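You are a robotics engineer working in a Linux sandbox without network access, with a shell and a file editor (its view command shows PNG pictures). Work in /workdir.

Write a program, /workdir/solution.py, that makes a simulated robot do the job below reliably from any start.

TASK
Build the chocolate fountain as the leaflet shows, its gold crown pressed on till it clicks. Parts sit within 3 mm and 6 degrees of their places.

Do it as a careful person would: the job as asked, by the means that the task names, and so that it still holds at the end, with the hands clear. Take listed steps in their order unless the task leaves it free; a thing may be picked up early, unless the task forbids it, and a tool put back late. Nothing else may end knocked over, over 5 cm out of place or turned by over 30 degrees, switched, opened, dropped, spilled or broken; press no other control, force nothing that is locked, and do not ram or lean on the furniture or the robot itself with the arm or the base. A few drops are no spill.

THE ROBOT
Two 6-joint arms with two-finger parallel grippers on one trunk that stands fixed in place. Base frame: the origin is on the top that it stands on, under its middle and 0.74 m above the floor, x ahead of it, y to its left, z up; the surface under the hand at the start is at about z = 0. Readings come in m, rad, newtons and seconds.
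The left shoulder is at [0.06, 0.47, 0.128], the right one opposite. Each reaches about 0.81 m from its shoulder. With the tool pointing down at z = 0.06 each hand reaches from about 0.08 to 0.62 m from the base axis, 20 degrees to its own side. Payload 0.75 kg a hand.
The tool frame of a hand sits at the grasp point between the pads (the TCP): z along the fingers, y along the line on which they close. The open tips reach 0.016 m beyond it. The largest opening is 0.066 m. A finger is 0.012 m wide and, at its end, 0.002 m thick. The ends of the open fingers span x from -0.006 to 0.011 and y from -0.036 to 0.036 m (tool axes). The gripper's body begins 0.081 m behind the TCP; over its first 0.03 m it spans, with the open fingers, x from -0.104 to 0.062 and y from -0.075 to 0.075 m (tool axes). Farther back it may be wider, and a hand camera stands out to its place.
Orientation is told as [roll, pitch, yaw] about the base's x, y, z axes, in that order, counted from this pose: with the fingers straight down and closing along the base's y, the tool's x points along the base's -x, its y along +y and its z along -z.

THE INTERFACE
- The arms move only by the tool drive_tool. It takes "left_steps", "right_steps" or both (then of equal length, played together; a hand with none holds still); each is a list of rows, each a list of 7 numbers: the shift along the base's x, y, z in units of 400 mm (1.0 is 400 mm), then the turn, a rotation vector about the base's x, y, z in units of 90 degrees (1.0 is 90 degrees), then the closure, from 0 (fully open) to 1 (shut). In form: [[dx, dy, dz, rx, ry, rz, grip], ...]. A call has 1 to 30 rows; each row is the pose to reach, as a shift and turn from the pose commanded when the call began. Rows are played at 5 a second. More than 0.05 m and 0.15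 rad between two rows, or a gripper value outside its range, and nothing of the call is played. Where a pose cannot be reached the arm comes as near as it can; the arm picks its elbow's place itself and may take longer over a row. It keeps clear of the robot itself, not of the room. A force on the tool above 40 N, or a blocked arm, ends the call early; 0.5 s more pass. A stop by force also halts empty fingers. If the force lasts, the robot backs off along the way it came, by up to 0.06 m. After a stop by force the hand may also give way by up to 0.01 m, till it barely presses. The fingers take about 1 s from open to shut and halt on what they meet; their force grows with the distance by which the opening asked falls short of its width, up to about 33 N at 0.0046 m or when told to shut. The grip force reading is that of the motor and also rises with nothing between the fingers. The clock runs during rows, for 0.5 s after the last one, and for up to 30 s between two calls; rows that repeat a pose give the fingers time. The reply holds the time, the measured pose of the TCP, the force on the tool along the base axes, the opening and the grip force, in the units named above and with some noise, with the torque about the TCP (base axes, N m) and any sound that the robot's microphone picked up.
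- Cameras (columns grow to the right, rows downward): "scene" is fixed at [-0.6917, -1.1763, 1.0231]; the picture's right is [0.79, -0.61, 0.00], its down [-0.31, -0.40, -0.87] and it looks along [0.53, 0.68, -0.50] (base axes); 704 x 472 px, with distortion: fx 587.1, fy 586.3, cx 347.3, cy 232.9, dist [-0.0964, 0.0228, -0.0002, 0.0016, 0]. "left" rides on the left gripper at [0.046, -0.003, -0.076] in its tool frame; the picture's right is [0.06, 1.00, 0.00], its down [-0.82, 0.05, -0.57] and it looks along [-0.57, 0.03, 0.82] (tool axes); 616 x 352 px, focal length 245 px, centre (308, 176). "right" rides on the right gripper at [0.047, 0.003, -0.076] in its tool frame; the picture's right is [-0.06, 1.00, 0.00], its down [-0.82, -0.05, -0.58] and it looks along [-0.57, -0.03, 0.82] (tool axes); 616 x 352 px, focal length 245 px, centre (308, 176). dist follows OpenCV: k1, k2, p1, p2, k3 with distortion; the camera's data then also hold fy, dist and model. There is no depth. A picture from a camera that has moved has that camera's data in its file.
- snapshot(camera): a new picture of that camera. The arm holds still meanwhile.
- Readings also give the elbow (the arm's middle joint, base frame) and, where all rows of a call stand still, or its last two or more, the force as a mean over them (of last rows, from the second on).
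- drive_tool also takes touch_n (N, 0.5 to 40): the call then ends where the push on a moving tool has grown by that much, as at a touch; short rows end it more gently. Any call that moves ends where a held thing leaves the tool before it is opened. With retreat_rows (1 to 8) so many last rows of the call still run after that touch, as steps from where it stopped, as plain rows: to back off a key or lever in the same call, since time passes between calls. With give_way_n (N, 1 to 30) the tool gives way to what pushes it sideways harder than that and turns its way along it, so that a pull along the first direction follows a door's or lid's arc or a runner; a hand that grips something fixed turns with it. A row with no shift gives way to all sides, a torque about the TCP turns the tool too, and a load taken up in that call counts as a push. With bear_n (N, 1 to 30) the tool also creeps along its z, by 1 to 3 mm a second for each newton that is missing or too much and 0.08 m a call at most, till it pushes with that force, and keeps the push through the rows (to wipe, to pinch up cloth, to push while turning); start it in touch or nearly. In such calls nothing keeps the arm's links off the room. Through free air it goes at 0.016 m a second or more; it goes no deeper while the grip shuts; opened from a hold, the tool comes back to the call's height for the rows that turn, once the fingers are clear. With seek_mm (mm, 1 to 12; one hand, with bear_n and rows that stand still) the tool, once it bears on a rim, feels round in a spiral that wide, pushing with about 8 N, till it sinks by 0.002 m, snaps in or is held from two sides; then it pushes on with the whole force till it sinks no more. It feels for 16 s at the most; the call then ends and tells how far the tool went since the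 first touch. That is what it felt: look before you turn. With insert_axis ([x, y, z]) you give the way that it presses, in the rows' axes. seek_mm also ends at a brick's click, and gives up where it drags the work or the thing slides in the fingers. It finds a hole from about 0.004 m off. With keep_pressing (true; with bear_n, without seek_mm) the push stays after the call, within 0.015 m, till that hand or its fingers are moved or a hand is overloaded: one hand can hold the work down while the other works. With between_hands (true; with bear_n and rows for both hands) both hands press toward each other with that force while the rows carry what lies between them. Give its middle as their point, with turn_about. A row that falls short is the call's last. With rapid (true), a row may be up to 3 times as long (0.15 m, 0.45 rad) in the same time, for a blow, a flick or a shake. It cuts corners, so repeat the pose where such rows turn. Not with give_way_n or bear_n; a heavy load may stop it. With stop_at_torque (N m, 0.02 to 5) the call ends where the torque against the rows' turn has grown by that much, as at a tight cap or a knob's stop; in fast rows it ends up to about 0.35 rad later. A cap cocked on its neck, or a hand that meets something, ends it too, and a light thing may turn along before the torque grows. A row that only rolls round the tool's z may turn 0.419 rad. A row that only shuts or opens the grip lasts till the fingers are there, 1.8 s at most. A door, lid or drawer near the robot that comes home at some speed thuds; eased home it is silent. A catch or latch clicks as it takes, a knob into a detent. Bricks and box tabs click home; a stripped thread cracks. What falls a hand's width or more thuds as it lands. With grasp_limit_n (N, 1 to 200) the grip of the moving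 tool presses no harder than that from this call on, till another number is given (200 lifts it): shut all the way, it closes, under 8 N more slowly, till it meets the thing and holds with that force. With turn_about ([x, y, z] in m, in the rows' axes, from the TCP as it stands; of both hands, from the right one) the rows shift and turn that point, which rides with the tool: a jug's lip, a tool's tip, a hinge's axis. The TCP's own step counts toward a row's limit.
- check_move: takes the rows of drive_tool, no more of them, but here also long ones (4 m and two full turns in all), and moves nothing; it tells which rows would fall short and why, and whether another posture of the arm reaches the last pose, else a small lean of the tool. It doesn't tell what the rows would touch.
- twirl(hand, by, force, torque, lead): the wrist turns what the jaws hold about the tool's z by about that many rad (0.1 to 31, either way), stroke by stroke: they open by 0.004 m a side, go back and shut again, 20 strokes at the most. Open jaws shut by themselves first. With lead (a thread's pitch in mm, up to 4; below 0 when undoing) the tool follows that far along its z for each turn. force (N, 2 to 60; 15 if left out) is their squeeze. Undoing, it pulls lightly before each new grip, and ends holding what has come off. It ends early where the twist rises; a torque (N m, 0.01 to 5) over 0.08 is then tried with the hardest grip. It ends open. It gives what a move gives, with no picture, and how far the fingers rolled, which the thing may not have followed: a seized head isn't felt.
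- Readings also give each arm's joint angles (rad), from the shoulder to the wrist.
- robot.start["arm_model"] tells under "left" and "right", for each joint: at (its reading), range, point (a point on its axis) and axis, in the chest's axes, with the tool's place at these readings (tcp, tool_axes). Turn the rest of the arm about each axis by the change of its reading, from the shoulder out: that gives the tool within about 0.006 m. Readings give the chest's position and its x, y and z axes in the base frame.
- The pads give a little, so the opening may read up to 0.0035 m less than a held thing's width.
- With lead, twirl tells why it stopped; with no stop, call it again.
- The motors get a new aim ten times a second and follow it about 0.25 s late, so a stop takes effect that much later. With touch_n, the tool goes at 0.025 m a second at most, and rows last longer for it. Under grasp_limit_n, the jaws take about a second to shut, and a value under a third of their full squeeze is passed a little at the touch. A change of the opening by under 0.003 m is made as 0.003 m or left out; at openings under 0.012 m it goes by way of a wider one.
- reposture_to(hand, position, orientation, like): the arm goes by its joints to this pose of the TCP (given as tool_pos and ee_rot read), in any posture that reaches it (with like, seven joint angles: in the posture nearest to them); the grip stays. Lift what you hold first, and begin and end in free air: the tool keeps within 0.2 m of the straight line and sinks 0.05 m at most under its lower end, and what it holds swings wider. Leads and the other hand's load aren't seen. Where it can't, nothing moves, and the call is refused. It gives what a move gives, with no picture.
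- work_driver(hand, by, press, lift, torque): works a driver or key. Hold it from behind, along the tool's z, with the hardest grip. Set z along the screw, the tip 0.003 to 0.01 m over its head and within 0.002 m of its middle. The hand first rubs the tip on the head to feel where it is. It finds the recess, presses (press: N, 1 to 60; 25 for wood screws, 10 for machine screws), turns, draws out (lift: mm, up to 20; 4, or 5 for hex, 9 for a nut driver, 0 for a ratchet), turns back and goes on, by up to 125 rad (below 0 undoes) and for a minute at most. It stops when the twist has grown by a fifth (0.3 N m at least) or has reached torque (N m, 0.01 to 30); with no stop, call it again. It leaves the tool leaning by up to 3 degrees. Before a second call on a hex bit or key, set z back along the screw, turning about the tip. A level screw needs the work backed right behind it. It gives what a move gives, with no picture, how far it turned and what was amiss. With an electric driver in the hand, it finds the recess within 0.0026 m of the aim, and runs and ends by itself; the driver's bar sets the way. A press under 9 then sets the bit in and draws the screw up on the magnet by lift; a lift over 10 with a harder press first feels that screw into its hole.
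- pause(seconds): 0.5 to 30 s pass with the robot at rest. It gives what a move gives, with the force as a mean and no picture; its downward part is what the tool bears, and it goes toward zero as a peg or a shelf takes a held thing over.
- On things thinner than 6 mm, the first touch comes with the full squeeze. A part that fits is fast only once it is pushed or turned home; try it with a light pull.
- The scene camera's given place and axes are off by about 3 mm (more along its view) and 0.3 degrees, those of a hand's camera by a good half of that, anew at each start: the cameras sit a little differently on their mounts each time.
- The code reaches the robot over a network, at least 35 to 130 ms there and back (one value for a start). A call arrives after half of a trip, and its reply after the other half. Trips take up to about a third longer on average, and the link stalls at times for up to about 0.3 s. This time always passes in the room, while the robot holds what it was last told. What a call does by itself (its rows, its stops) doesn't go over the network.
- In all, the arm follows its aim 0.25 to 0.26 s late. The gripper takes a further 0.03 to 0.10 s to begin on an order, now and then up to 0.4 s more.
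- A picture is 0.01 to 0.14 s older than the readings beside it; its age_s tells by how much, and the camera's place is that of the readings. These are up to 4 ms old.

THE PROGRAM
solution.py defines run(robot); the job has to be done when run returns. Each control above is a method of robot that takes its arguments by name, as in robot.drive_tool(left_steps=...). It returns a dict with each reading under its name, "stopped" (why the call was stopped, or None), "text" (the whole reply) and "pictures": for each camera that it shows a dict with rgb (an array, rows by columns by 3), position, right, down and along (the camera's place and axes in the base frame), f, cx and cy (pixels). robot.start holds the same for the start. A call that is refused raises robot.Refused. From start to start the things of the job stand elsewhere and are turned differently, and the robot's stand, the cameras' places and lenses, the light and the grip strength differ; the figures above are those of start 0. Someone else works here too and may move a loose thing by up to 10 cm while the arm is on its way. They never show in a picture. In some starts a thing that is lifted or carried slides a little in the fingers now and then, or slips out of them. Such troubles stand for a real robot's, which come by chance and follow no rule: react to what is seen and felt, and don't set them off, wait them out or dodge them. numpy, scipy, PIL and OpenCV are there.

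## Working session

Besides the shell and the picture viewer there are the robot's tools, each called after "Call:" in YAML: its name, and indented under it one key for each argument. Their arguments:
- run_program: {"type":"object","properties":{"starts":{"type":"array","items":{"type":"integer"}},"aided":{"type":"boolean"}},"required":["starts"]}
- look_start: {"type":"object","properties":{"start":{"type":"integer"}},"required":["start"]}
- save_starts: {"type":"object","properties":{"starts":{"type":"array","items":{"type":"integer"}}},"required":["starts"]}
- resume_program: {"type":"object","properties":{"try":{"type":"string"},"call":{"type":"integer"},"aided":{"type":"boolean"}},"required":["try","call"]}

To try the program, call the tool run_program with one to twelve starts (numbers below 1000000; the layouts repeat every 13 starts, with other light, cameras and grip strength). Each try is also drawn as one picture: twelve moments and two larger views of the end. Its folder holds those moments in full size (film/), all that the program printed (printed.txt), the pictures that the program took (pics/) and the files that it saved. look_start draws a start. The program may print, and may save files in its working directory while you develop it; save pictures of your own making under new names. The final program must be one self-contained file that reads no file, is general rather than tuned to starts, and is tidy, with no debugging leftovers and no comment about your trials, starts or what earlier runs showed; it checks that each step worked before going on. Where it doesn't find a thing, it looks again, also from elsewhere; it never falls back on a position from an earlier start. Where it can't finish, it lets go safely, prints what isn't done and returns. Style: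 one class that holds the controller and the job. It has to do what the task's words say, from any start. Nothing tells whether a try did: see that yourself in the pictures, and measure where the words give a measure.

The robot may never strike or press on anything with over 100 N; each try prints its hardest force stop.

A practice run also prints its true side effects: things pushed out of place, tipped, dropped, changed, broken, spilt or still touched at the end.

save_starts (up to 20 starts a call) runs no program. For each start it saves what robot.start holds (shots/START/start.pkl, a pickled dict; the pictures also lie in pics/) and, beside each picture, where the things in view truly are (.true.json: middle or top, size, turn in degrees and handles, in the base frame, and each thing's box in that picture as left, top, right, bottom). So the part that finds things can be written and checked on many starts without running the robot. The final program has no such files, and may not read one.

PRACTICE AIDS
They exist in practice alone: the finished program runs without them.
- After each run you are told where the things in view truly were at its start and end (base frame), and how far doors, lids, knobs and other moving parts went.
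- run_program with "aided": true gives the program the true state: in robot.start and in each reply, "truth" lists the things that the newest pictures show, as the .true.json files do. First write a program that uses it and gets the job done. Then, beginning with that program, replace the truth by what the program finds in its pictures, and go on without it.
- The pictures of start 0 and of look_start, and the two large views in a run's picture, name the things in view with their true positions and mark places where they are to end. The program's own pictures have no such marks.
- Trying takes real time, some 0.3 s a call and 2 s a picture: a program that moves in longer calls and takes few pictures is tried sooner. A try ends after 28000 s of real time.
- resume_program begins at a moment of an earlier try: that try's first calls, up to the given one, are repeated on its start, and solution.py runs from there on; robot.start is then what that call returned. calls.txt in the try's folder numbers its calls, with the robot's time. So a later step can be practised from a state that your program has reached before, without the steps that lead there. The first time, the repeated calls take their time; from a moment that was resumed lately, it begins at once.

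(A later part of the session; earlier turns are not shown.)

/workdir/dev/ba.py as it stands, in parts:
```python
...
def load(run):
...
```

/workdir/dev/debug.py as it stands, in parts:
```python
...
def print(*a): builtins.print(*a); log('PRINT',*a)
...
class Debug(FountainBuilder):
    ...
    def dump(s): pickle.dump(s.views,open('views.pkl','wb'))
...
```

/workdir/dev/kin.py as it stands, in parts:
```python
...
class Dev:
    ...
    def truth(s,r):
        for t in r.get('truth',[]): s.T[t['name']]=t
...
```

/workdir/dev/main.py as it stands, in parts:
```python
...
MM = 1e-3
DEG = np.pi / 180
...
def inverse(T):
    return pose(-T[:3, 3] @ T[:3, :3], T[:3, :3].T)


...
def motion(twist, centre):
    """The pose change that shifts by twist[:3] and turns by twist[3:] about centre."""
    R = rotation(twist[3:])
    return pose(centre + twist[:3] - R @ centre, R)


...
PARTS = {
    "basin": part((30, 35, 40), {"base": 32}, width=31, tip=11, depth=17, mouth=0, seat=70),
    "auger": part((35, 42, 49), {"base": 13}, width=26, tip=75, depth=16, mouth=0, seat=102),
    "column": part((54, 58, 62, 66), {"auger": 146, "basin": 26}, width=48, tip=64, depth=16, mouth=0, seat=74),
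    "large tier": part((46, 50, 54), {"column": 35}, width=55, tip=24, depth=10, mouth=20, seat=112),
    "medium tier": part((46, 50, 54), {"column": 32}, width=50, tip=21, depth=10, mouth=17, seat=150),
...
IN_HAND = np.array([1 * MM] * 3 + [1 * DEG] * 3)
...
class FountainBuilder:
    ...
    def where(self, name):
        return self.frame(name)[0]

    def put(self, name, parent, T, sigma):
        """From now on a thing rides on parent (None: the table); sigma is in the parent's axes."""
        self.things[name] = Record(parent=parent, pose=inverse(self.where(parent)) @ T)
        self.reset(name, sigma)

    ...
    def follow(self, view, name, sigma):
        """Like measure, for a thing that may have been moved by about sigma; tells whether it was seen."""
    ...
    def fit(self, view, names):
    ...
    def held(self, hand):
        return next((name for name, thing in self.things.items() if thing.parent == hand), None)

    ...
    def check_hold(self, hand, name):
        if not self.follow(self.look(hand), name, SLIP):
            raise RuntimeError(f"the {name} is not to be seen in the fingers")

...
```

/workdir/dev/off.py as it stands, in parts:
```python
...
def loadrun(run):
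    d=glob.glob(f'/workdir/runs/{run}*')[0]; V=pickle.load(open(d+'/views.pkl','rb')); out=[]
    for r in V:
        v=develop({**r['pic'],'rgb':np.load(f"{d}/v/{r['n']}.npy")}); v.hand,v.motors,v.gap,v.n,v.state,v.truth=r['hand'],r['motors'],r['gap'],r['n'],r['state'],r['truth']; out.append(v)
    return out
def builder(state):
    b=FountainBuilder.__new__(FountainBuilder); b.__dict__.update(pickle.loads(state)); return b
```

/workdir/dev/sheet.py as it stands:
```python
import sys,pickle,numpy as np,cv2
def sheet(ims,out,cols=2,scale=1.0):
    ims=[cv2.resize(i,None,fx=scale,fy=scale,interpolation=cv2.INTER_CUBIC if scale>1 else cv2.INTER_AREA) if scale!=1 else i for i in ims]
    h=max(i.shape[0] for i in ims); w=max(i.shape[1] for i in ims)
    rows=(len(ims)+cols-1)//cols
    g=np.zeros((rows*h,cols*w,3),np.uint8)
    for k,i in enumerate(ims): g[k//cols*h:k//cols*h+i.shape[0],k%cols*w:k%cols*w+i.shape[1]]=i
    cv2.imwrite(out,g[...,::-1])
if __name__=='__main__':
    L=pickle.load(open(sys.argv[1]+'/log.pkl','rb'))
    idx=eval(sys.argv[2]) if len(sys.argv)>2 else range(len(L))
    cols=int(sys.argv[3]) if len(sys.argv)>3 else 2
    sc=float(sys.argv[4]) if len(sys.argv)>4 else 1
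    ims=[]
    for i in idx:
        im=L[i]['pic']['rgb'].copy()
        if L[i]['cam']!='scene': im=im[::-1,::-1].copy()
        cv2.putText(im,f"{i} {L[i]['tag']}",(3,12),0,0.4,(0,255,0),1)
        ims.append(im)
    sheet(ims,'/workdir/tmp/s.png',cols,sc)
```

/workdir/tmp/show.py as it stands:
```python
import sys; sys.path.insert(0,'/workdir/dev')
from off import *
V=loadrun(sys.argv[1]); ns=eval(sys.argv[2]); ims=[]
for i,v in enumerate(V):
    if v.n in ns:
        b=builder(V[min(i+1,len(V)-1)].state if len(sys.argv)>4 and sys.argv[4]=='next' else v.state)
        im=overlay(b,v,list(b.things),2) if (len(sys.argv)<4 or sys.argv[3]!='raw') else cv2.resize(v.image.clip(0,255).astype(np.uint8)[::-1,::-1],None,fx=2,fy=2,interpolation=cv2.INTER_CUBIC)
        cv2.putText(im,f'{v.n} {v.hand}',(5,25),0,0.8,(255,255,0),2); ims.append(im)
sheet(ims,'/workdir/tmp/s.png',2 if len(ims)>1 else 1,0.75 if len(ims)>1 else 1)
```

```bash
cd /workdir && grep -B32 -A3 -m1 "PRINT Trouble with the guide" runs/029_start107/log.txt | cut -c1-200; echo; grep -B22 -A5 -m1 "PRINT Trouble with the medium" runs/029_start110/log.txt | cut -c1-200
```

```text
  OBS 644 | h 33.1 aside 0.07 0.31 turn [ 0.3 -0.2]
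  drive 645 right cmd [ 0.1  0.3 -3.6] [ 0. -0.  0.] got [ 0.2  0.8 -2.5] [ 0.2 -0.1 -0. ] gap 18.3 F [ 5.6 12.5  6.4]  | h 30.6 aside -0.19 -0.59 turn [ 0.1 -0.1]
  drive 646 right cmd [-0.1 -0.4 -2.9] [ 0. -0.  0.] got [-0.3 -0.5 -3.9] [-0.1  0.   0. ] gap 18.3 F [ 6.  14.7  6.2]  | h 26.7 aside 0.13 0.01 turn [ 0.2 -0.1]
    fit 647 right guide+0 n275 sc 0.65 sur 0.2 [ 0.  -0.1 -0. ] [0.1 0.  0. ]
    fit 647 right guide+0 n275 sc 0.65 sur 0.0 [ 0.  -0.1  0. ] [ 0.  -0.2  0.1]
    fit 648 left base+7 n537 sc 0.64 sur 3.0 [-0.4 -0.1  0.9] [-0.4 -0.1 -0.1]
    fit 648 left auger+0 none
    fit 648 left guide+0 n123 sc 0.68 sur 2.5 [-0.3  0.2  1.9] [-0.1 -0.2  0. ]
  OBS 648 | h 27.0 aside 0.03 0.23 turn [ 0.2 -0.1]
  drive 649 right cmd [ 0.   0.1 -1.8] [ 0. -0.  0.] got [-0.2 -0.4 -1.6] [-0.1  0.1  0. ] gap 18.3 F [ 6.3 13.   5.9]  | h 25.4 aside 0.28 0.66 turn [ 0.3 -0.2]
  drive 650 right cmd [ 0.2  0.4 -1.3] [ 0. -0.  0.] got [0.  0.1 0.2] [ 0.1 -0.1 -0. ] gap 18.3 F [ 5.3 13.   5.8]  | h 25.6 aside 0.22 0.50 turn [ 0.2 -0.1]
  drive 651 right cmd [ 0.1  0.3 -1.4] [ 0. -0.  0.] got [ 0.1  0.  -1.6] [ 0.1 -0.   0. ] gap 18.3 F [ 5.6 13.1  6.9]  | h 24.0 aside 0.10 0.38 turn [ 0.1 -0.1]
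  drive 652 right cmd [ 0.1  0.2 -1. ] [ 0. -0.  0.] got [ 0.  -0.1 -0.3] [-0.  0.  0.] gap 18.3 F [ 5.7 13.4  5.4]  | h 23.7 aside 0.10 0.47 turn [ 0.1 -0.1]
    fit 653 right guide+0 n275 sc 0.61 sur 0.2 [ 0.  -0.1 -0. ] [0. 0. 0.]
    fit 653 right guide+0 n275 sc 0.61 sur 0.0 [ 0.  -0.1 -0. ] [ 0.  -0.1  0.1]
    fit 654 left base+7 n523 sc 0.62 sur 1.1 [ 0.  -0.3  0.4] [-0.3 -0.1 -0.1]
    fit 654 left auger+0 none
    fit 654 left guide+0 n122 sc 0.67 sur 0.2 [-0.  -0.2  1.2] [-0.1  0.   0. ]
  OBS 654 | h 23.7 aside 0.04 0.52 turn [ 0.1 -0.1]
  drive 655 right cmd [ 0.   0.3 -1. ] [ 0. -0.  0.] got [-0.  0. -1.] [0.1 0.  0. ] gap 18.3 F [ 5.2 12.8  5.2]  | h 22.7 aside 0.06 0.45 turn [-0.  -0.1]
  drive 656 right cmd [ 0.   0.3 -1. ] [-0. -0.  0.] got [-0.   0.2  0.3] [ 0.1 -0.  -0. ] gap 18.3 F [5.2 8.8 3.9]  | h 23.0 aside 0.03 0.17 turn [-0.1 -0.1]
  drive 657 right cmd [ 0.   0.1 -1. ] [-0. -0.  0.] got [-0.   0.4  0.3] [ 0.1 -0.1 -0. ] gap 18.3 F [ 4.4 10.2  5.7]  | h 23.3 aside -0.02 -0.33 turn [-0.3  0. ]
  drive 658 right cmd [-0.  -0.2 -1. ] [-0.  0.  0.] got [ 0.1 -0.4 -2.5] [-0.1  0.1  0. ] gap 18.3 F [ 5.3 11.3  4.6]  | h 20.8 aside -0.06 0.12 turn [-0.1 -0.1]
    fit 659 right guide+0 n275 sc 0.56 sur 0.2 [ 0.  -0.  -0.1] [ 0.  0. -0.]
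    fit 659 right guide+0 n275 sc 0.56 sur 0.0 [ 0.  -0.  -0.1] [ 0. -0. -0.]
    fit 660 left base+7 n502 sc 0.62 sur 1.2 [-0.1 -0.1  0.4] [-0.4 -0.1 -0.1]
    fit 660 left auger+0 none
    fit 660 left guide+0 n122 sc 0.62 sur 0.3 [-0.2 -0.2  0.8] [-0.  -0.1 -0. ]
  OBS 660 | h 20.8 aside -0.02 0.26 turn [-0.1 -0.1]
  drive 661 right cmd [-0. -0. -6.] [0. 0. 0.] got [-0.1  0.  -5.4] [ 0.1 -0.  -0.1] gap 18.3 F [ 5.4 11.2  6.1]  | h 15.3 aside 0.06 0.16 turn [-0.2 -0. ]
    fit 662 right guide+0 n275 sc 0.42 sur 0.2 [ 0. -0. -0.] [-0.1  0.   0. ]
    fit 662 right guide+0 n275 sc 0.42 sur 0.0 [ 0.1 -0.  -0. ] [-0.2  0.   0. ]
PRINT Trouble with the guide: the guide is not to be seen in the fingers
RECOVER 662 guide None
    fit 663 right guide+0 n275 sc 0.40 sur 0.2 [ 0. -0.  0.] [-0.2  0.  -0. ]
    fit 663 right guide+0 n275 sc 0.40 sur 0.0 [ 0. -0. -0.] [-0.2  0.1 -0. ]

    fit 460 right medium tier+0 n312 sc 0.77 sur 0.9 [ 0.3 -0.2 -0.3] [ 0.4 -0.  -0.1]
    fit 460 right medium tier+0 n312 sc 0.77 sur 0.5 [ 0.3 -0.2 -0.3] [ 0.4 -0.  -0.1]
  drive 461 right cmd [-0.8 -1.9 -8. ] [-1.2  1.5  0. ] got [-1.2 -2.2 -8.7] [-1.6  1.7 -0. ] gap 65.7 F [-0.5 -0.1  3.1]  
    fit 462 right medium tier+0 n323 sc 0.77 sur 0.8 [0.1 0.2 0.2] [ 0.1 -0.  -0.1]
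    fit 462 right medium tier+0 n323 sc 0.77 sur 0.2 [0.1 0.2 0.2] [ 0.1 -0.  -0.1]
  drive 463 right cmd [-11.9 -29.8 -30.4] [ 0. -0.  0.] got [-12.  -28.6 -31.5] [0.2 0.8 0.8] gap 65.7 F [5.2 3.1 2.7]  
    fit 464 right medium tier+0 n420 sc 0.74 sur 0.6 [ 0.3  0.  -0. ] [ 0.1 -0.  -0.1]
    fit 464 right medium tier+0 n420 sc 0.73 sur 0.2 [ 0.3  0.  -0. ] [ 0.1 -0.  -0.1]
  drive 465 right cmd [ -7.1 -19.3 -17.6] [ 0. -0. -0.] got [ -6.5 -18.9 -15.8] [0.3 0.  0.2] gap 65.7 F [3.6 1.5 3.9]  
    fit 466 right medium tier+0 n499 sc 0.70 sur 0.6 [0.3 0.1 0. ] [ 0.1 -0.  -0.1]
    fit 466 right medium tier+0 n499 sc 0.71 sur 0.2 [0.3 0.1 0. ] [ 0.1 -0.  -0.1]
  drive 467 right cmd [ -5.4 -12.4 -14.2] [-0. -0. -0.] got [ -4.4 -12.6 -13.8] [0.2 0.  0.2] gap 65.7 F [3.  1.6 4.2]  
  drive 468 right cmd [0. 0. 0.]  got [-0.1 -0.4 -0.6] [-0.2 -0.   0.1] gap 48.0 F [1.2 2.2 5.5]  
    fit 469 right medium tier+0 n513 sc 0.63 sur 0.5 [ 1.   0.1 -0.1] [-0.   0.  -0.1]
    fit 469 right medium tier+0 n513 sc 0.64 sur 0.7 [1.  0.1 0. ] [-0.1 -1.4  0.1]
  drive 470 right cmd [ 0. -0. 60.] [0. 0. 0.] got [-5.5 -2.8 47.3] [-1.1  2.5 -0.8] gap 48.0 F [-1.3 -1.6 -8.3]  
  drive 471 right cmd [ 5.5  2.8 12.7] [ 1.1 -2.5  0.8] got [ 4.6  2.9 12.7] [ 1.  -2.2  0.3] gap 48.0 F [ 2.1  0.3 -5.4]  
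    fit 472 right medium tier+0 n512 sc 0.61 sur 2.0 [ 0.1  0.1 -0.1] [-0.4 -0.8  0.3]
    fit 472 right medium tier+0 n512 sc 0.63 sur 0.5 [-0.1  0.1 -0. ] [-0.3  1.9 -0.2]
MARK picked medium tier call 472 t=502.4
    fit 476 right medium tier+0 n511 sc 0.17 sur 2.9 [ 0.  -0.2  0.7] [-0.  -0.   0.2]
    fit 476 right medium tier+0 n511 sc 0.27 sur 2.0 [-1.3 -4.7 -2.6] [-4.   1.3  1.3]
PRINT Trouble with the medium tier: the medium tier is not to be seen in the fingers
RECOVER 476 medium tier None
    fit 477 right medium tier+0 n511 sc 0.18 sur 1.5 [-0.  -0.1  0.4] [ 0.1 -0.   0.2]
    fit 477 right medium tier+0 n511 sc 0.42 sur 0.3 [-0.7 -5.1  2.4] [-0.8 -0.1 -0.3]
  drive 478 left cmd [0. 0. 0.]  got [-0.1  0.1  0. ] [-0. -0. -0.] gap 66.0 F [ 3.4 -1.9  0.7]  
   MOVED 479 medium fountain tier [0.376, -0.099, 0.282] [0.375, -0.098, 0.166] 0
```

```bash
cd /workdir && python3 tmp/show.py 029_start110 "[469,472,476,477]"; cp tmp/s.png tmp/s1.png; python3 tmp/show.py 029_start107 "[653,659,660,662]"; grep -B8 -A12 "left the tool" runs/029_start108/log.txt runs/029_start110/log.txt | cut -c23-200
```

```text
txt-  drive 447 right cmd [  4.3  24.4 -11.4] [ 0.  0. -0.] got [  4.8  24.9 -10.9] [ 0.  -0.1  0.2] gap 64.0 F [-12.6  -7.8   2.4]  
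txt-    fit 448 right small tier+0 n447 sc 0.70 sur 0.1 [ 0.  -0.1  0.1] [0. 0. 0.]
txt-    fit 448 right small tier+0 n447 sc 0.70 sur 0.1 [ 0.  -0.1  0. ] [0. 0. 0.]
txt-  drive 449 right cmd [  1.3  13.2 -12.2] [ 0.  0. -0.] got [  0.8  12.  -12.6] [-0.2 -0.1  0.1] gap 64.0 F [-12.7  -8.3   2.6]  
txt-  drive 450 right cmd [0.5 1.2 0.4] [ 0.  0. -0.] got [0.9 1.5 0.1] [ 0.   0.  -0.1] gap 64.0 F [-11.5  -7.8   3.8]  
txt-  drive 451 right cmd [0. 0. 0.]  got [0.8 1.9 1.5] [ 0.3 -0.1 -0.2] gap 42.9 F [-6.8 -4.4  3.2]  
txt-    fit 452 right small tier+0 n447 sc 0.78 sur 3.5 [-1.   1.5  1.3] [-0.3 -0.2 -0.3]
txt-    fit 452 right small tier+0 n447 sc 0.78 sur 1.2 [-0.9  1.5  1.3] [-0.3 -1.4 -0.2]
txt:   ! 453 drive_tool stopped in row 13 (right hand): the held thing left the tool; the commanded pose is now the measured one ['stopped in row 13 (right hand): the held thing 
txt-  drive 453 right cmd [ 0.  0. 60.] [0. 0. 0.] got [-1.3 -1.5 31.3] [-1.5  2.1  0.1] gap 0.0 F [-1.2  0.6 -0.4]  
txt-PRINT Trouble with the small tier: the small tier has left the fingers
txt-RECOVER 453 small tier None
txt-  drive 454 left cmd [0. 0. 0.]  got [ 0.1  0.2 -0. ] [-0.2 -0.1 -0. ] gap 65.9 F [-3.3  0.  -5.2]  
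txt-  drive 455 right cmd [0. 0. 0.]  got [-0.1  0.   0. ] [ 0.  0. -0.] gap 65.9 F [-2.1 -0.4  0.2]  
txt-    fit 458 right small tier+0 n197 sc 0.80 sur 0.1 [-0.1 -0.6  0.6] [-0.2  0.1  0.1]
txt-    fit 460 right small tier+0 n184 sc 0.85 sur 0.3 [-0.5 -0.3  0.3] [-0.1 -0.1 -0.1]
txt-    fit 462 right small tier+0 n180 sc 0.79 sur 0.2 [ 0.2 -0.4  0.9] [-0.  0. -0.]
txt-   ! 463 check_move None ['every row is in reach']
txt-PLAN small tier right tilt 50 yaw 82 space 34 q [ 27.5  39.7  82.8  63.8  44.3 -98. ]
txt-  drive 465 right cmd [0. 0. 0.]  got [ 0.  -0.   0.1] [ 0.  -0.1  0.1] gap 65.9 F [2.7 3.2 0.1]  
txt-    fit 468 right small tier+0 n211 sc 0.88 sur 0.8 [-0.7  0.  -0.2] [-0.2 -0.1 -0. ]

txt-  drive 84 right cmd [ 0.7 -2.1  0.3] [-0.  0. -0.] got [-0.4 -1.8 -1.8] [-0.3  0.1  0.1] gap 66.0 F [1.6 8.8 2.6]  
txt-  drive 85 right cmd [ 1.1 -0.3  2.1] [-0.  0. -0.] got [ 1.1 -0.9 -0.9] [-0.1  0.   0. ] gap 66.0 F [ 1.3  6.4 -0.8]  
txt-  drive 86 right cmd [0.  0.7 3. ] [ 0.  0. -0.] got [-0.1 -1.4 -1. ] [-0.5  0.1 -0. ] gap 66.0 F [ 0.1 -1.3 -2.2]  
txt-  drive 87 right cmd [0.2 2.1 3.9] [ 0.  0. -0.] got [0.4 0.9 3.2] [-0.2  0.1 -0. ] gap 66.0 F [-2.9 -8.2 -3.1]  
txt-  drive 88 right cmd [0. 0. 0.]  got [0.5 0.  0.3] [-0.1  0.1 -0.3] gap 30.4 F [-2.4 -7.7 -0.6]  
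txt-    fit 89 right basin+0 n541 sc 0.78 sur 0.2 [-0.4 -0.1 -0.5] [-0.2  0.   0.1]
txt-    fit 89 right basin+0 n541 sc 0.78 sur 0.1 [-0.5 -0.1 -0.5] [-0.2 -0.1  0.1]
txt-  drive 90 right cmd [-0.  0. 60.] [0. 0. 0.] got [ 2.6 -0.6 37.9] [-2.   0.1 -0.8] gap 30.1 F [  0.1  -0.5 -10.4]  
txt:   ! 91 drive_tool stopped in row 6 (right hand): the held thing left the tool; the commanded pose is now the measured one ['stopped in row 6 (right hand): the held thing lef
txt-  drive 91 right cmd [-2.6  0.6 22.1] [ 2.  -0.1  0.8] got [-1.4  5.  30.4] [ 2.9 -0.3  0.8] gap 0.0 F [1.2 8.3 2.8]  
txt-PRINT Trouble with the basin: the basin has left the fingers
txt-RECOVER 91 basin None
txt-  drive 92 left cmd [0. 0. 0.]  got [ 0. -0.  0.] [-0.1 -0.1 -0. ] gap 66.0 F [0.2 0.  0.3]  
txt-  drive 93 right cmd [0. 0. 0.]  got [ 0.5 -0.4 -0.4] [-0.1 -0.  -0.3] gap 66.0 F [2.1 3.5 0.7]  
txt-    fit 98 left basin+0 n552 sc 0.88 sur 0.1 [-0.5  0.3  0.4] [0.1 0.1 0.1]
txt-    fit 100 left basin+0 n561 sc 0.82 sur 1.6 [ 1.8 -0.5  0.3] [0.2 0.2 0.1]
txt-    fit 103 left basin+0 n566 sc 0.88 sur 0.2 [-0.4  0.2  0.8] [-0. -0. -0.]
txt-   ! 104 check_move None ['every row is in reach']
txt-PLAN basin right tilt 30 yaw 82 space 34 q [ 76.9  33.2  85.2   6.3  31.5 -10. ]
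txt-  drive 106 right cmd [0. 0. 0.]  got [-0.1  0.   0. ] [ 0.  -0.  -0.1] gap 66.0 F [5.5 1.3 3.1]  
txt-    fit 109 right basin+0 n643 sc 0.78 sur 1.1 [-0.7  0.6 -0.5] [-0.2 -0.   0.1]

txt-    fit 363 right large tier+0 n468 sc 0.77 sur 1.5 [ 0.2  0.3 -0.7] [ 0.4 -0.   0. ]
txt-  drive 364 right cmd [ 20.8  -1.4 -18. ] [-0. -0. -0.] got [ 20.5  -1.7 -17.6] [-0.3  0.2  0.3] gap 66.0 F [-2.   2.3  5.3]  
txt-    fit 365 right large tier+0 n563 sc 0.70 sur 3.4 [-0.1  0.4 -0.8] [ 0.4  0.  -0. ]
txt-    fit 365 right large tier+0 n563 sc 0.70 sur 3.0 [-0.1  0.4 -0.8] [ 0.4 -0.   0. ]
txt-  drive 366 right cmd [ 12.7  -1.4 -12.6] [ 0.1 -1.  -1.2] got [ 12.3  -0.7 -13.4] [ 0.2 -0.7 -1.2] gap 66.0 F [-2.6  1.3  4.5]  
txt-  drive 367 right cmd [0. 0. 0.]  got [ 0.4 -0.2 -0.6] [-0.2 -0.1  0.1] gap 53.7 F [-3.7  2.2  7.3]  
txt-    fit 368 right large tier+0 n562 sc 0.71 sur 0.4 [ 0.8  0.1 -0.3] [ 0.1 -0.  -0.1]
txt-    fit 368 right large tier+0 n562 sc 0.70 sur 0.4 [ 0.8  0.1 -0.3] [ 0.  -1.1  0.1]
txt:   ! 369 drive_tool stopped in row 14 (right hand): the held thing left the tool; the commanded pose is now the measured one ['stopped in row 14 (right hand): the held thing 
txt-  drive 369 right cmd [-0. -0. 60.] [0. 0. 0.] got [ 3.5 -4.  52.9] [-1.8 -1.7 -1. ] gap 0.0 F [ 1.8 -5.5 -1.5]  
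txt-PRINT Trouble with the large tier: the large tier has left the fingers
txt-RECOVER 369 large tier None
txt-  drive 370 left cmd [0. 0. 0.]  got [0.3 0.1 0.2] [-0.1 -0.1 -0. ] gap 66.0 F [-0.9 -1.2  0.9]  
txt-  drive 371 right cmd [0. 0. 0.]  got [ 0.1 -0.   0. ] [ 0.1 -0.  -0.1] gap 65.5 F [1.2 0.  1.6]  
txt-    fit 375 right large tier+0 n266 sc 0.87 sur 0.2 [-0.8 -0.1  1. ] [0.2 0.  0. ]
txt-    fit 378 right large tier+0 n262 sc 0.87 sur 1.8 [1.1 0.7 1.5] [-0.1  0.1  0.1]
txt-    fit 382 right large tier+0 n265 sc 0.86 sur 1.4 [1.1 0.4 1.3] [-0.   0.1  0.1]
txt-   ! 383 check_move None ['every row is in reach']
txt-PLAN large tier right tilt 46 yaw 352 space 43 q [108.7  11.9 127.1 -42.6  70.9 141.9]
txt-  drive 385 right cmd [0. 0. 0.]  got [-0.2  0.2  0.4] [ 0.  0. -0.] gap 65.5 F [ 2.6 -3.7 -4.3]  
txt-    fit 387 right large tier+0 n325 sc 0.82 sur 0.7 [-0.3  0.4  0.9] [-0.1 -0.   0. ]
```

View /workdir/tmp/s1.png

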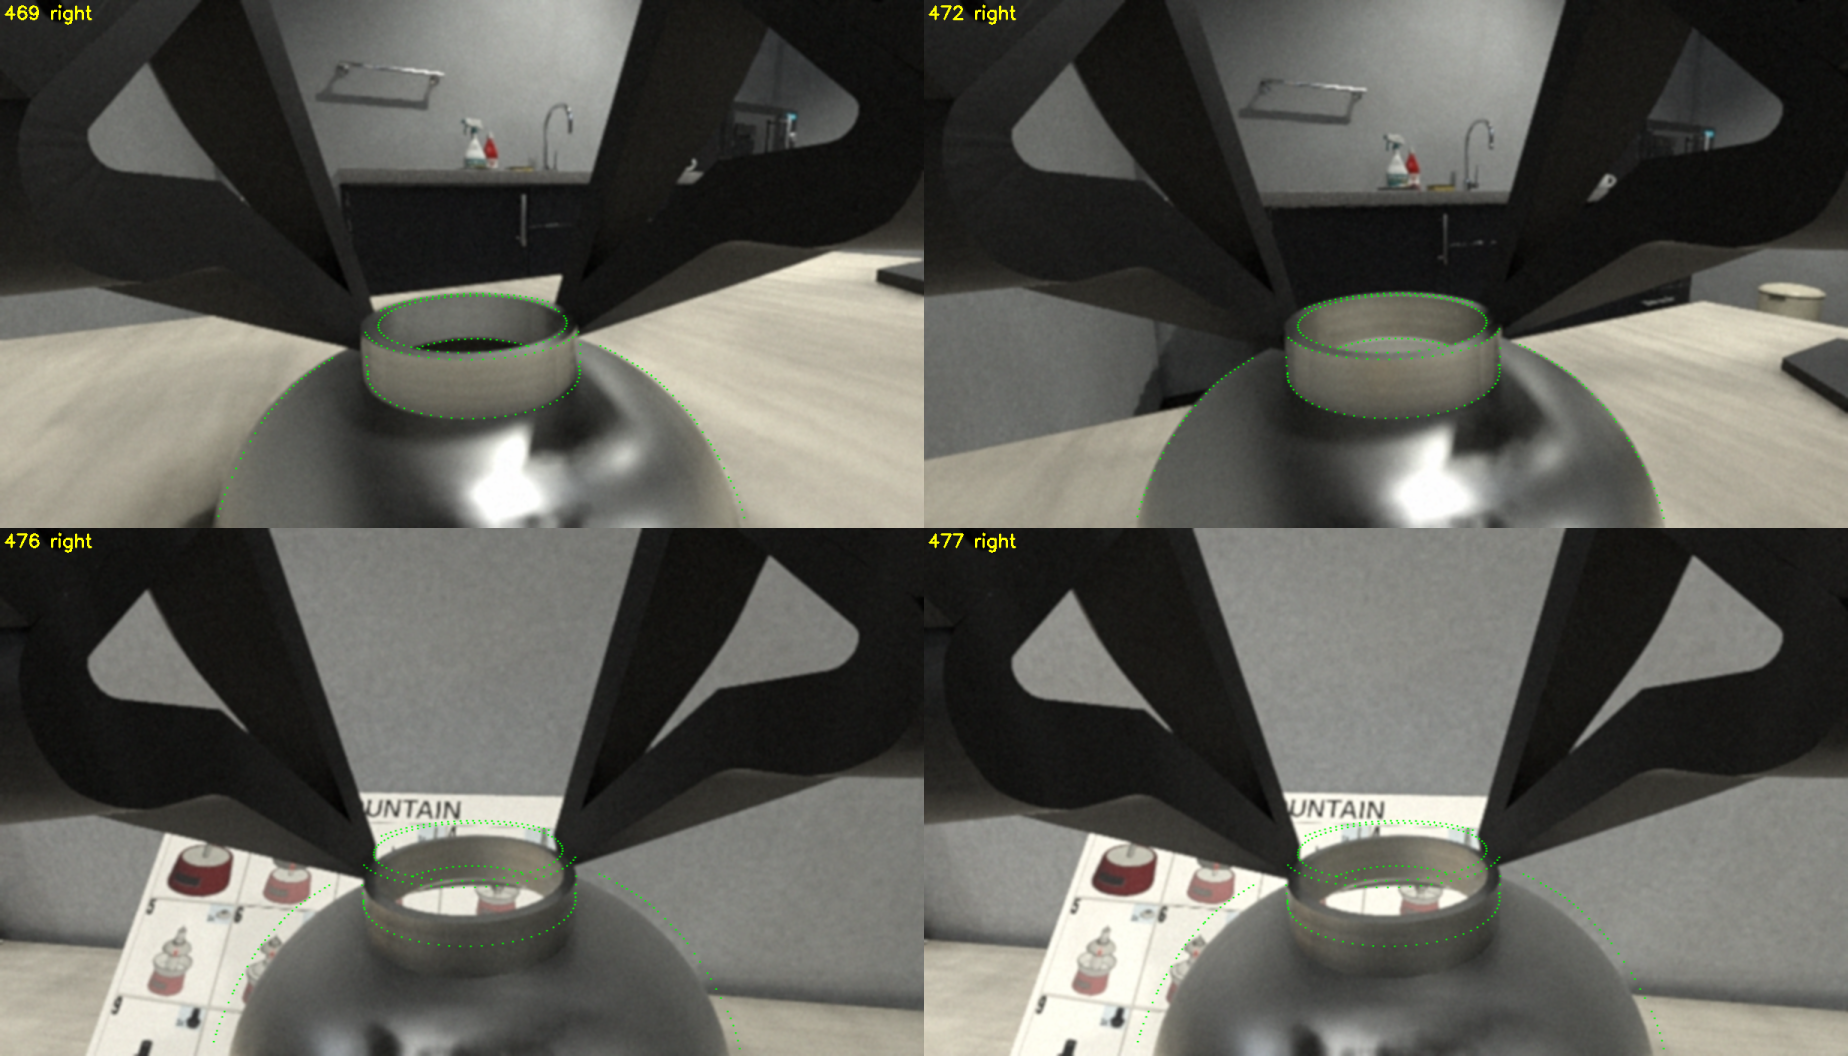

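View /workdir/tmp/s.png

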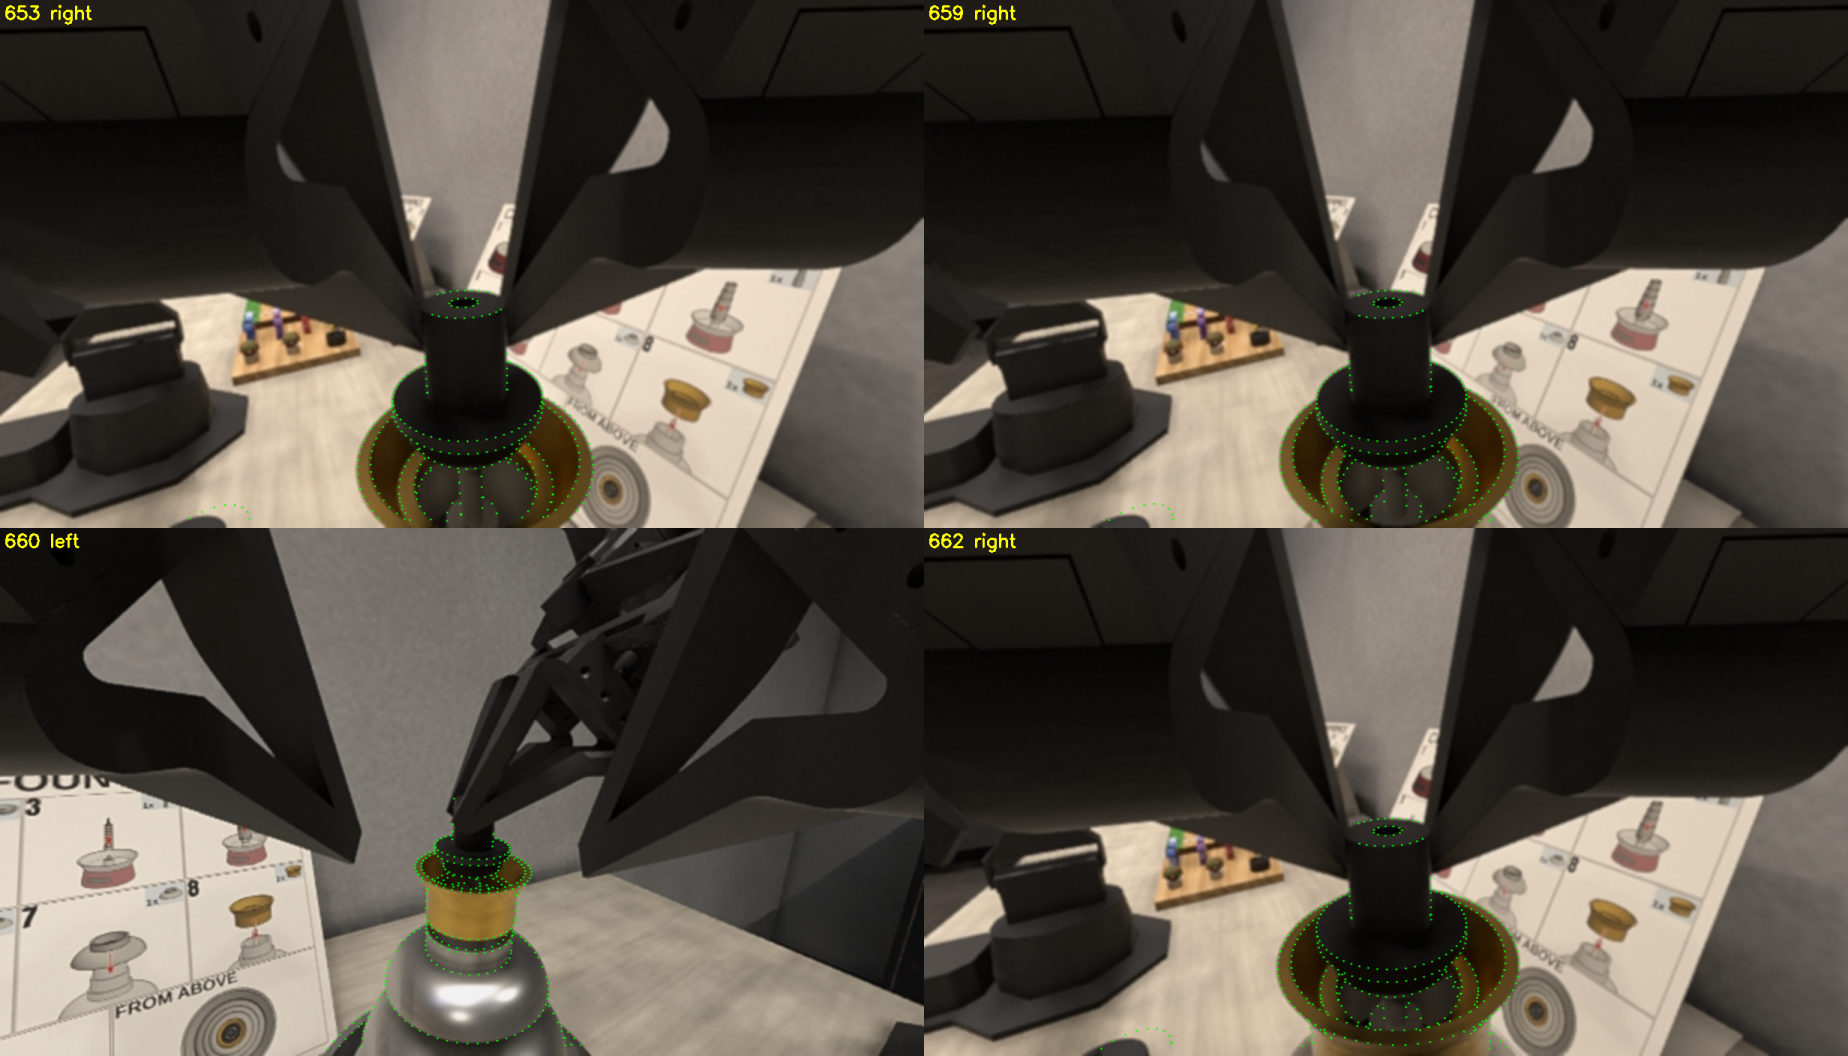

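```bash
cd /workdir && grep -B22 "PRINT Trouble.*get round" runs/029_start106/log.txt runs/029_start109/log.txt runs/029_start110/log.txt | grep -v "fit " | cut -c26-200; grep -h "PLAN" runs/029_start106/log.txt runs/029_start109/log.txt runs/029_start110/log.txt | grep -E "basin|guide"; python3 - <<'E'
import sys; sys.path.insert(0,'/workdir/dev')
from off import *
V=loadrun('029_start110')
for v in V:
    if v.n in (469,472,476,477): print(v.n,v.truth['medium fountain tier'])
E
```

```text
-PLAN basin right tilt 30 yaw 75 space 31 q [77.1 31.1 90.2 -2.  28.8  3.6]
-  drive 68 right cmd [0. 0. 0.]  got [0. 0. 0.] [0. 0. 0.] gap 66.0 F [ 1.1 -0.1  0. ]  
-  drive 74 right cmd [ -3.3  11.2 -12.7] [-0.  0. -0.] got [ -4.8   5.7 -19.9] [-0.9  0.2 -0. ] gap 66.0 F [ -1.8 -13.9   0.5]  
-  drive 76 right cmd [  7.3  27.3 -31.8] [ 0. -0. -0.] got [  7.   27.3 -32.5] [-0.1  0.1 -0.1] gap 66.0 F [ -2.6 -13.5   0.7]  
-  drive 78 right cmd [  3.7  13.  -22.8] [ 0. -0. -0.] got [  4.6  12.  -23.3] [ 0.   0.  -0.1] gap 66.0 F [ -3.1 -14.5   1.9]  
-  drive 80 right cmd [  1.4   9.7 -15.3] [ 0. -0. -0.] got [  2.3  10.1 -14.6] [-0.  -0.1  0.1] gap 66.0 F [ -2.7 -15.2   1.8]  
-  drive 81 right cmd [-0.9 -0.5 -0.7] [ 0. -0. -0.] got [0.3 1.1 0.3] [ 0.1 -0.1 -0.1] gap 66.0 F [-0.8 -7.4  2.4]  
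-  drive 82 right cmd [-1.2 -1.5 -1. ] [ 0.  0. -0.] got [0.4 0.4 0.2] [ 0.3 -0.1 -0.1] gap 66.0 F [0.5 1.1 3.4]  
-  drive 83 right cmd [-1.6 -1.9 -1.2] [-0.  0. -0.] got [-2.2 -0.6 -1.8] [-0.  0. -0.] gap 66.0 F [1.6 6.5 3. ]  
-  drive 84 right cmd [ 0.7 -1.3  0.6] [-0.  0. -0.] got [-0.2 -1.  -1.4] [-0.2  0.   0. ] gap 66.0 F [2.  7.5 2.8]  
-  drive 85 right cmd [ 0.9 -0.3  2. ] [-0.  0. -0.] got [-0.1 -0.3 -0.3] [-0. -0. -0.] gap 66.0 F [0.6 7.8 0.2]  
-  drive 86 right cmd [ 1.  -0.   2.3] [-0.  0. -0.] got [ 0.4 -0.8 -0.7] [-0.2  0.   0. ] gap 66.0 F [ 0.3  8.8 -1.4]  
:PRINT Trouble with the basin: the fingers do not get round the basin

-PLAN guide right tilt 42 yaw 60 space 47 q [ 27.3  39.2  78.3  42.1  32.5 -62.8]
-  drive 600 right cmd [0. 0. 0.]  got [0.1 0.1 0.1] [-0. -0.  0.] gap 65.5 F [0.2 0.4 0.8]  
-  drive 606 right cmd [1.4 0.3 1.2] [ 0. -0. -0.] got [ 0.2 -0.3 -0.2] [ 0.1 -0.1 -0.2] gap 65.5 F [ 5.8  2.4 -1.3]  
-  drive 608 right cmd [ 16.2  26.6 -32.1] [ 0. -0. -0.] got [ 15.5  23.5 -23.5] [ 0.1 -0.7  0.1] gap 65.5 F [-12.5  -5.9   1.3]  
-  drive 610 right cmd [  9.4  18.7 -28.8] [ 0.  0. -0.] got [  8.8  17.1 -29. ] [ 0.1  0.3 -0.3] gap 65.5 F [-12.1  -7.2   2.4]  
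-  drive 612 right cmd [  6.4  11.9 -13.1] [0. 0. 0.] got [  5.7  13.3 -12.5] [ 0.1 -0.1  0.1] gap 65.5 F [-12.9  -7.6   2. ]  
-  drive 613 right cmd [ 0.8 -1.3 -0.6] [ 0.  0. -0.] got [ 0.1  0.4 -0.1] [0. 0. 0.] gap 65.5 F [-12.7  -5.9   2.3]  
-  drive 614 right cmd [ 0.7 -1.7 -0.5] [ 0.  0. -0.] got [ 2.1 -1.4 -0.1] [-0.  -0.3 -0.1] gap 65.5 F [-9.6 -4.5  3.3]  
-  drive 615 right cmd [-1.4 -0.3 -0.4] [ 0.  0. -0.] got [0.1 0.3 0.2] [ 0.1 -0.1  0.1] gap 65.5 F [-3.9 -1.4  3.4]  
-  drive 616 right cmd [-1.5 -0.6 -0.6] [ 0.  0. -0.] got [ 0.2  0.3 -0.1] [ 0.1 -0.1  0. ] gap 65.5 F [3.3 2.6 2.3]  
-  drive 617 right cmd [-1.7 -0.9 -0.4] [-0.  0. -0.] got [-1.9 -1.  -3.4] [-0.1  0.3 -0. ] gap 65.5 F [5.9 3.7 1.8]  
-  drive 618 right cmd [0.2 0.1 3. ] [ 0.  0. -0.] got [-0.2 -0.3 -0.4] [-0.1  0.1  0. ] gap 65.5 F [ 4.3  2.2 -0.2]  
:PRINT Trouble with the guide: the fingers do not get round the guide

-PLAN basin right tilt 30 yaw 82 space 34 q [ 76.9  33.2  85.2   6.3  31.5 -10. ]
-  drive 106 right cmd [0. 0. 0.]  got [-0.1  0.   0. ] [ 0.  -0.  -0.1] gap 66.0 F [5.5 1.3 3.1]  
-  drive 112 right cmd [ -0.9   1.  -11.6] [-0.  0.  0.] got [ -0.6   1.1 -12.1] [0.1 0.  0.1] gap 66.0 F [0.8 1.7 4.4]  
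-  drive 114 right cmd [  2.6  22.  -38.6] [-0.  0.  0.] got [  0.   16.8 -45.8] [-0.9  0.4  0.4] gap 66.0 F [ -3.2 -13.4   0.9]  
-  drive 116 right cmd [  4.4  18.4 -16.1] [ 0. -0. -0.] got [  3.5  18.2 -16. ] [-0.  -0.1 -0. ] gap 66.0 F [ -3.  -14.3   1.7]  
-  drive 118 right cmd [  2.    9.1 -16. ] [ 0.  0. -0.] got [  1.1   7.2 -16.4] [-0.1  0.1  0.2] gap 66.0 F [ -3.3 -13.9   2.1]  
-  drive 119 right cmd [0.9 1.9 0.4] [ 0.  0. -0.] got [1.1 3.9 0.4] [ 0.3 -0.1  0. ] gap 66.0 F [ -5.1 -15.1   0.9]  
-  drive 120 right cmd [-0.2 -2.   0.1] [-0.  0. -0.] got [-0.1  0.2  0.1] [ 0.1 -0.   0.1] gap 66.0 F [-1.7 -4.   1.3]  
-  drive 121 right cmd [-0.  -2.2 -0. ] [-0.  0. -0.] got [-0.7 -1.8 -2.4] [-0.2  0.1  0.1] gap 66.0 F [2.1 7.7 4. ]  
-  drive 122 right cmd [ 0.7 -0.4  2.4] [-0.  0. -0.] got [ 0.  -0.3 -0.3] [-0.1  0.  -0. ] gap 66.0 F [0.9 5.9 0. ]  
-  drive 123 right cmd [ 0.6 -0.1  2.7] [ 0.  0. -0.] got [ 0.1 -1.5 -0.4] [-0.3  0.1  0. ] gap 66.0 F [ 0.5  3.8 -1.2]  
-  drive 124 right cmd [0.5 1.3 3.1] [ 0. -0. -0.] got [-0.  -1.4 -0.9] [-0.5  0.1 -0.1] gap 66.0 F [-2.  -7.2 -2.9]  
:PRINT Trouble with the basin: the fingers do not get round the basin
PLAN basin right tilt 30 yaw 75 space 31 q [77.1 31.1 90.2 -2.  28.8  3.6]
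PLAN basin right tilt 30 yaw 82 space 40 q [ 76.3  32.6  88.    6.5  29.9 -11. ]
PLAN guide right tilt 42 yaw 30 space 45 q [27.  41.7 74.1  5.4 22.5 -7.2]
PLAN basin left tilt 35 yaw 0 space 40 q [ 53.7  17.  115.9 -51.4  36.2  93.5]
PLAN guide right tilt 42 yaw 60 space 47 q [ 27.3  39.2  78.3  42.1  32.5 -62.8]
PLAN guide right tilt 42 yaw 60 space 46 q [ 27.4  39.2  78.2  42.   32.5 -62.7]
PLAN basin right tilt 30 yaw 82 space 33 q [77.  32.3 86.7  5.9 30.9 -9.7]
PLAN basin right tilt 30 yaw 82 space 34 q [ 76.9  33.2  85.2   6.3  31.5 -10. ]
PLAN basin right tilt 30 yaw 82 space 35 q [ 76.9  33.1  85.3   6.4  31.5 -10. ]
469 {'name': 'medium fountain tier', 'centre': [0.41, -0.536, 0.016], 'size': [0.11, 0.11, 0.031], 'yaw': 57.0, 'tilt': 0, 'foot_top_z': [0.0, 0.031]}
472 {'name': 'medium fountain tier', 'centre': [0.409, -0.536, 0.076], 'size': [0.11, 0.11, 0.031], 'yaw': 57.0, 'tilt': 0, 'foot_top_z': [0.06, 0.091]}
476 {'name': 'medium fountain tier', 'centre': [0.376, -0.098, 0.282], 'size': [0.11, 0.11, 0.031], 'yaw': 178.0, 'tilt': 2, 'foot_top_z': [0.263, 0.3]}
477 {'name': 'medium fountain tier', 'centre': [0.376, -0.099, 0.282], 'size': [0.11, 0.11, 0.031], 'yaw': 178.0, 'tilt': 2, 'foot_top_z': [0.263, 0.3]}
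```

```bash
cd /workdir && grep -c seek_mm runs/029*/log.txt; nproc; cat > tmp/mk.py <<'E'
import sys; sys.path.insert(0,'/workdir/dev')
from off import *
out=[]
for r in range(105,111):
    V=loadrun(f'029_start{r}'); per={}
    for i,v in enumerate(V):
        b=builder(v.state); name=b.held(v.hand)
        if name: per.setdefault(name,[]).append(v)
    for name,vs in per.items():
        for v in (vs[1:2]+vs[2:3]+vs[-2:-1]): out.append((r,name,v))
pickle.dump(out,open('tmp/held.pkl','wb')); print(len(out))
E
python3 tmp/mk.py; cat > tmp/t2.py <<'E'
import os; os.environ['OMP_NUM_THREADS']='1'; os.environ['OPENBLAS_NUM_THREADS']='1'
import sys; sys.path.insert(0,'/workdir/dev')
from off import *
cv2.setNumThreads(1)
from multiprocessing import Pool
D=pickle.load(open('tmp/held.pkl','rb'))
SL,PI=float(sys.argv[1]),float(sys.argv[2])
def one(i):
    r,name,v=D[i]; b=builder(v.state); f=b.fit(v,[name])
    if not f or f.score<0.4: return (r,name,v.n,None,f and f.score)
    b.look=lambda h:v
    b.follow(v,name,IN_HAND); ref=inverse(b.where(v.hand))@b.where(name)
    rng=np.random.default_rng(i); a=rng.uniform(0,6.28); tw=np.r_[SL*MM*np.cos(a),0,SL*MM*np.sin(a),0,rng.choice([-1,1])*PI*DEG,0]
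    b.put(name,v.hand,b.where(v.hand)@motion(tw,np.zeros(3))@ref,IN_HAND*0.3)
    t=time.process_time()
    try: b.check_hold(v.hand,name); ok=True
    except RuntimeError: ok=False
    t=time.process_time()-t
    T=inverse(b.where(v.hand))@b.where(name); m=PARTS[name].tip
    e=np.linalg.norm((T[:3,3]+m*T[:3,2])-(ref[:3,3]+m*ref[:3,2]))/MM; an=np.arccos(min(1,T[:3,2]@ref[:3,2]))/DEG
    return (r,name,v.n,ok,f.score,e,an,t)
R=Pool(4).map(one,range(len(D)))
for name in PARTS:
    x=[a for a in R if a[1]==name and a[3] is not None]
    print(name,len(x),'good',sum(a[3] and a[5]<1.5 and a[6]<1.5 for a in x),'lost',sum(not a[3] for a in x),'wrong',[(a[0],a[2],round(a[5],1),round(a[6],1)) for a in x if a[3] and not(a[5]<1.5 and a[6]<1.5)],'t %.2f'%np.mean([a[7] for a in x]),'minsc %.2f'%min(a[4] for a in x))
print([a for a in R if a[3] is None])
E
python3 tmp/t2.py 6 3; python3 tmp/t2.py 8 10
```

```text
runs/029_start105/log.txt:0
runs/029_start106/log.txt:0
runs/029_start107/log.txt:0
runs/029_start108/log.txt:0
runs/029_start109/log.txt:0
runs/029_start110/log.txt:0
2
135
basin 17 good 15 lost 2 wrong [] t 0.86 minsc 0.52
auger 18 good 13 lost 2 wrong [(105, 177, np.float64(2.5), np.float64(0.8)), (108, 160, np.float64(3.1), np.float64(1.2)), (109, 175, np.float64(2.5), np.float64(4.1))] t 0.60 minsc 0.60
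column 18 good 12 lost 4 wrong [(108, 214, np.float64(0.7), np.float64(1.9)), (109, 208, np.float64(4.2), np.float64(1.5))] t 0.72 minsc 0.53
large tier 18 good 11 lost 4 wrong [(109, 303, np.float64(2.8), np.float64(1.5)), (109, 307, np.float64(4.3), np.float64(2.6)), (109, 349, np.float64(1.2), np.float64(2.2))] t 0.68 minsc 0.52
medium tier 15 good 10 lost 2 wrong [(106, 466, np.float64(4.4), np.float64(6.4)), (107, 399, np.float64(5.2), np.float64(2.0)), (108, 423, np.float64(1.0), np.float64(1.7))] t 0.59 minsc 0.55
small tier 15 good 11 lost 1 wrong [(106, 508, np.float64(4.1), np.float64(1.9)), (109, 452, np.float64(0.6), np.float64(1.6)), (109, 456, np.float64(0.7), np.float64(1.8))] t 0.51 minsc 0.57
crown 15 good 9 lost 3 wrong [(106, 576, np.float64(0.4), np.float64(2.3)), (109, 529, np.float64(0.5), np.float64(2.3)), (109, 565, np.float64(1.5), np.float64(3.2))] t 0.41 minsc 0.60
guide 15 good 10 lost 2 wrong [(105, 672, np.float64(2.4), np.float64(8.1)), (108, 662, np.float64(4.1), np.float64(1.9)), (108, 710, np.float64(1.5), np.float64(8.2))] t 0.18 minsc 0.42
[(109, 'medium tier', 378, None, np.float32(0.14645027)), (110, 'basin', 163, None, np.float32(0.38282728)), (110, 'medium tier', 476, None, np.float32(0.17053217)), (110, 'medium tier', 476, None, np.float32(0.17053217))]
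basin 17 good 12 lost 5 wrong [] t 0.84 minsc 0.52
auger 18 good 8 lost 3 wrong [(105, 148, np.float64(14.0), np.float64(0.3)), (107, 158, np.float64(1.3), np.float64(3.2)), (107, 185, np.float64(0.4), np.float64(4.2)), (108, 183, np.float64(1.4), np.float64(8.3)), (109, 147, np.float64(13.4), np.float64(1.2)), (109, 175, np.float64(1.2), np.float64(8.6)), (110, 226, np.float64(3.3), np.float64(8.1))] t 0.58 minsc 0.60
column 18 good 6 lost 12 wrong [] t 0.73 minsc 0.53
large tier 18 good 8 lost 10 wrong [] t 0.68 minsc 0.52
medium tier 15 good 4 lost 8 wrong [(105, 385, np.float64(2.0), np.float64(2.4)), (106, 466, np.float64(5.2), np.float64(7.1)), (109, 422, np.float64(1.5), np.float64(4.4))] t 0.58 minsc 0.55
small tier 15 good 5 lost 9 wrong [(109, 452, np.float64(1.0), np.float64(1.7))] t 0.50 minsc 0.57
crown 15 good 6 lost 7 wrong [(109, 529, np.float64(1.4), np.float64(2.3)), (109, 565, np.float64(0.6), np.float64(3.2))] t 0.40 minsc 0.60
guide 15 good 8 lost 5 wrong [(108, 655, np.float64(1.0), np.float64(2.1)), (108, 710, np.float64(11.1), np.float64(0.3))] t 0.19 minsc 0.42
[(109, 'medium tier', 378, None, np.float32(0.14645027)), (110, 'basin', 163, None, np.float32(0.38282728)), (110, 'medium tier', 476, None, np.float32(0.17053217)), (110, 'medium tier', 476, None, np.float32(0.17053217))]
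```

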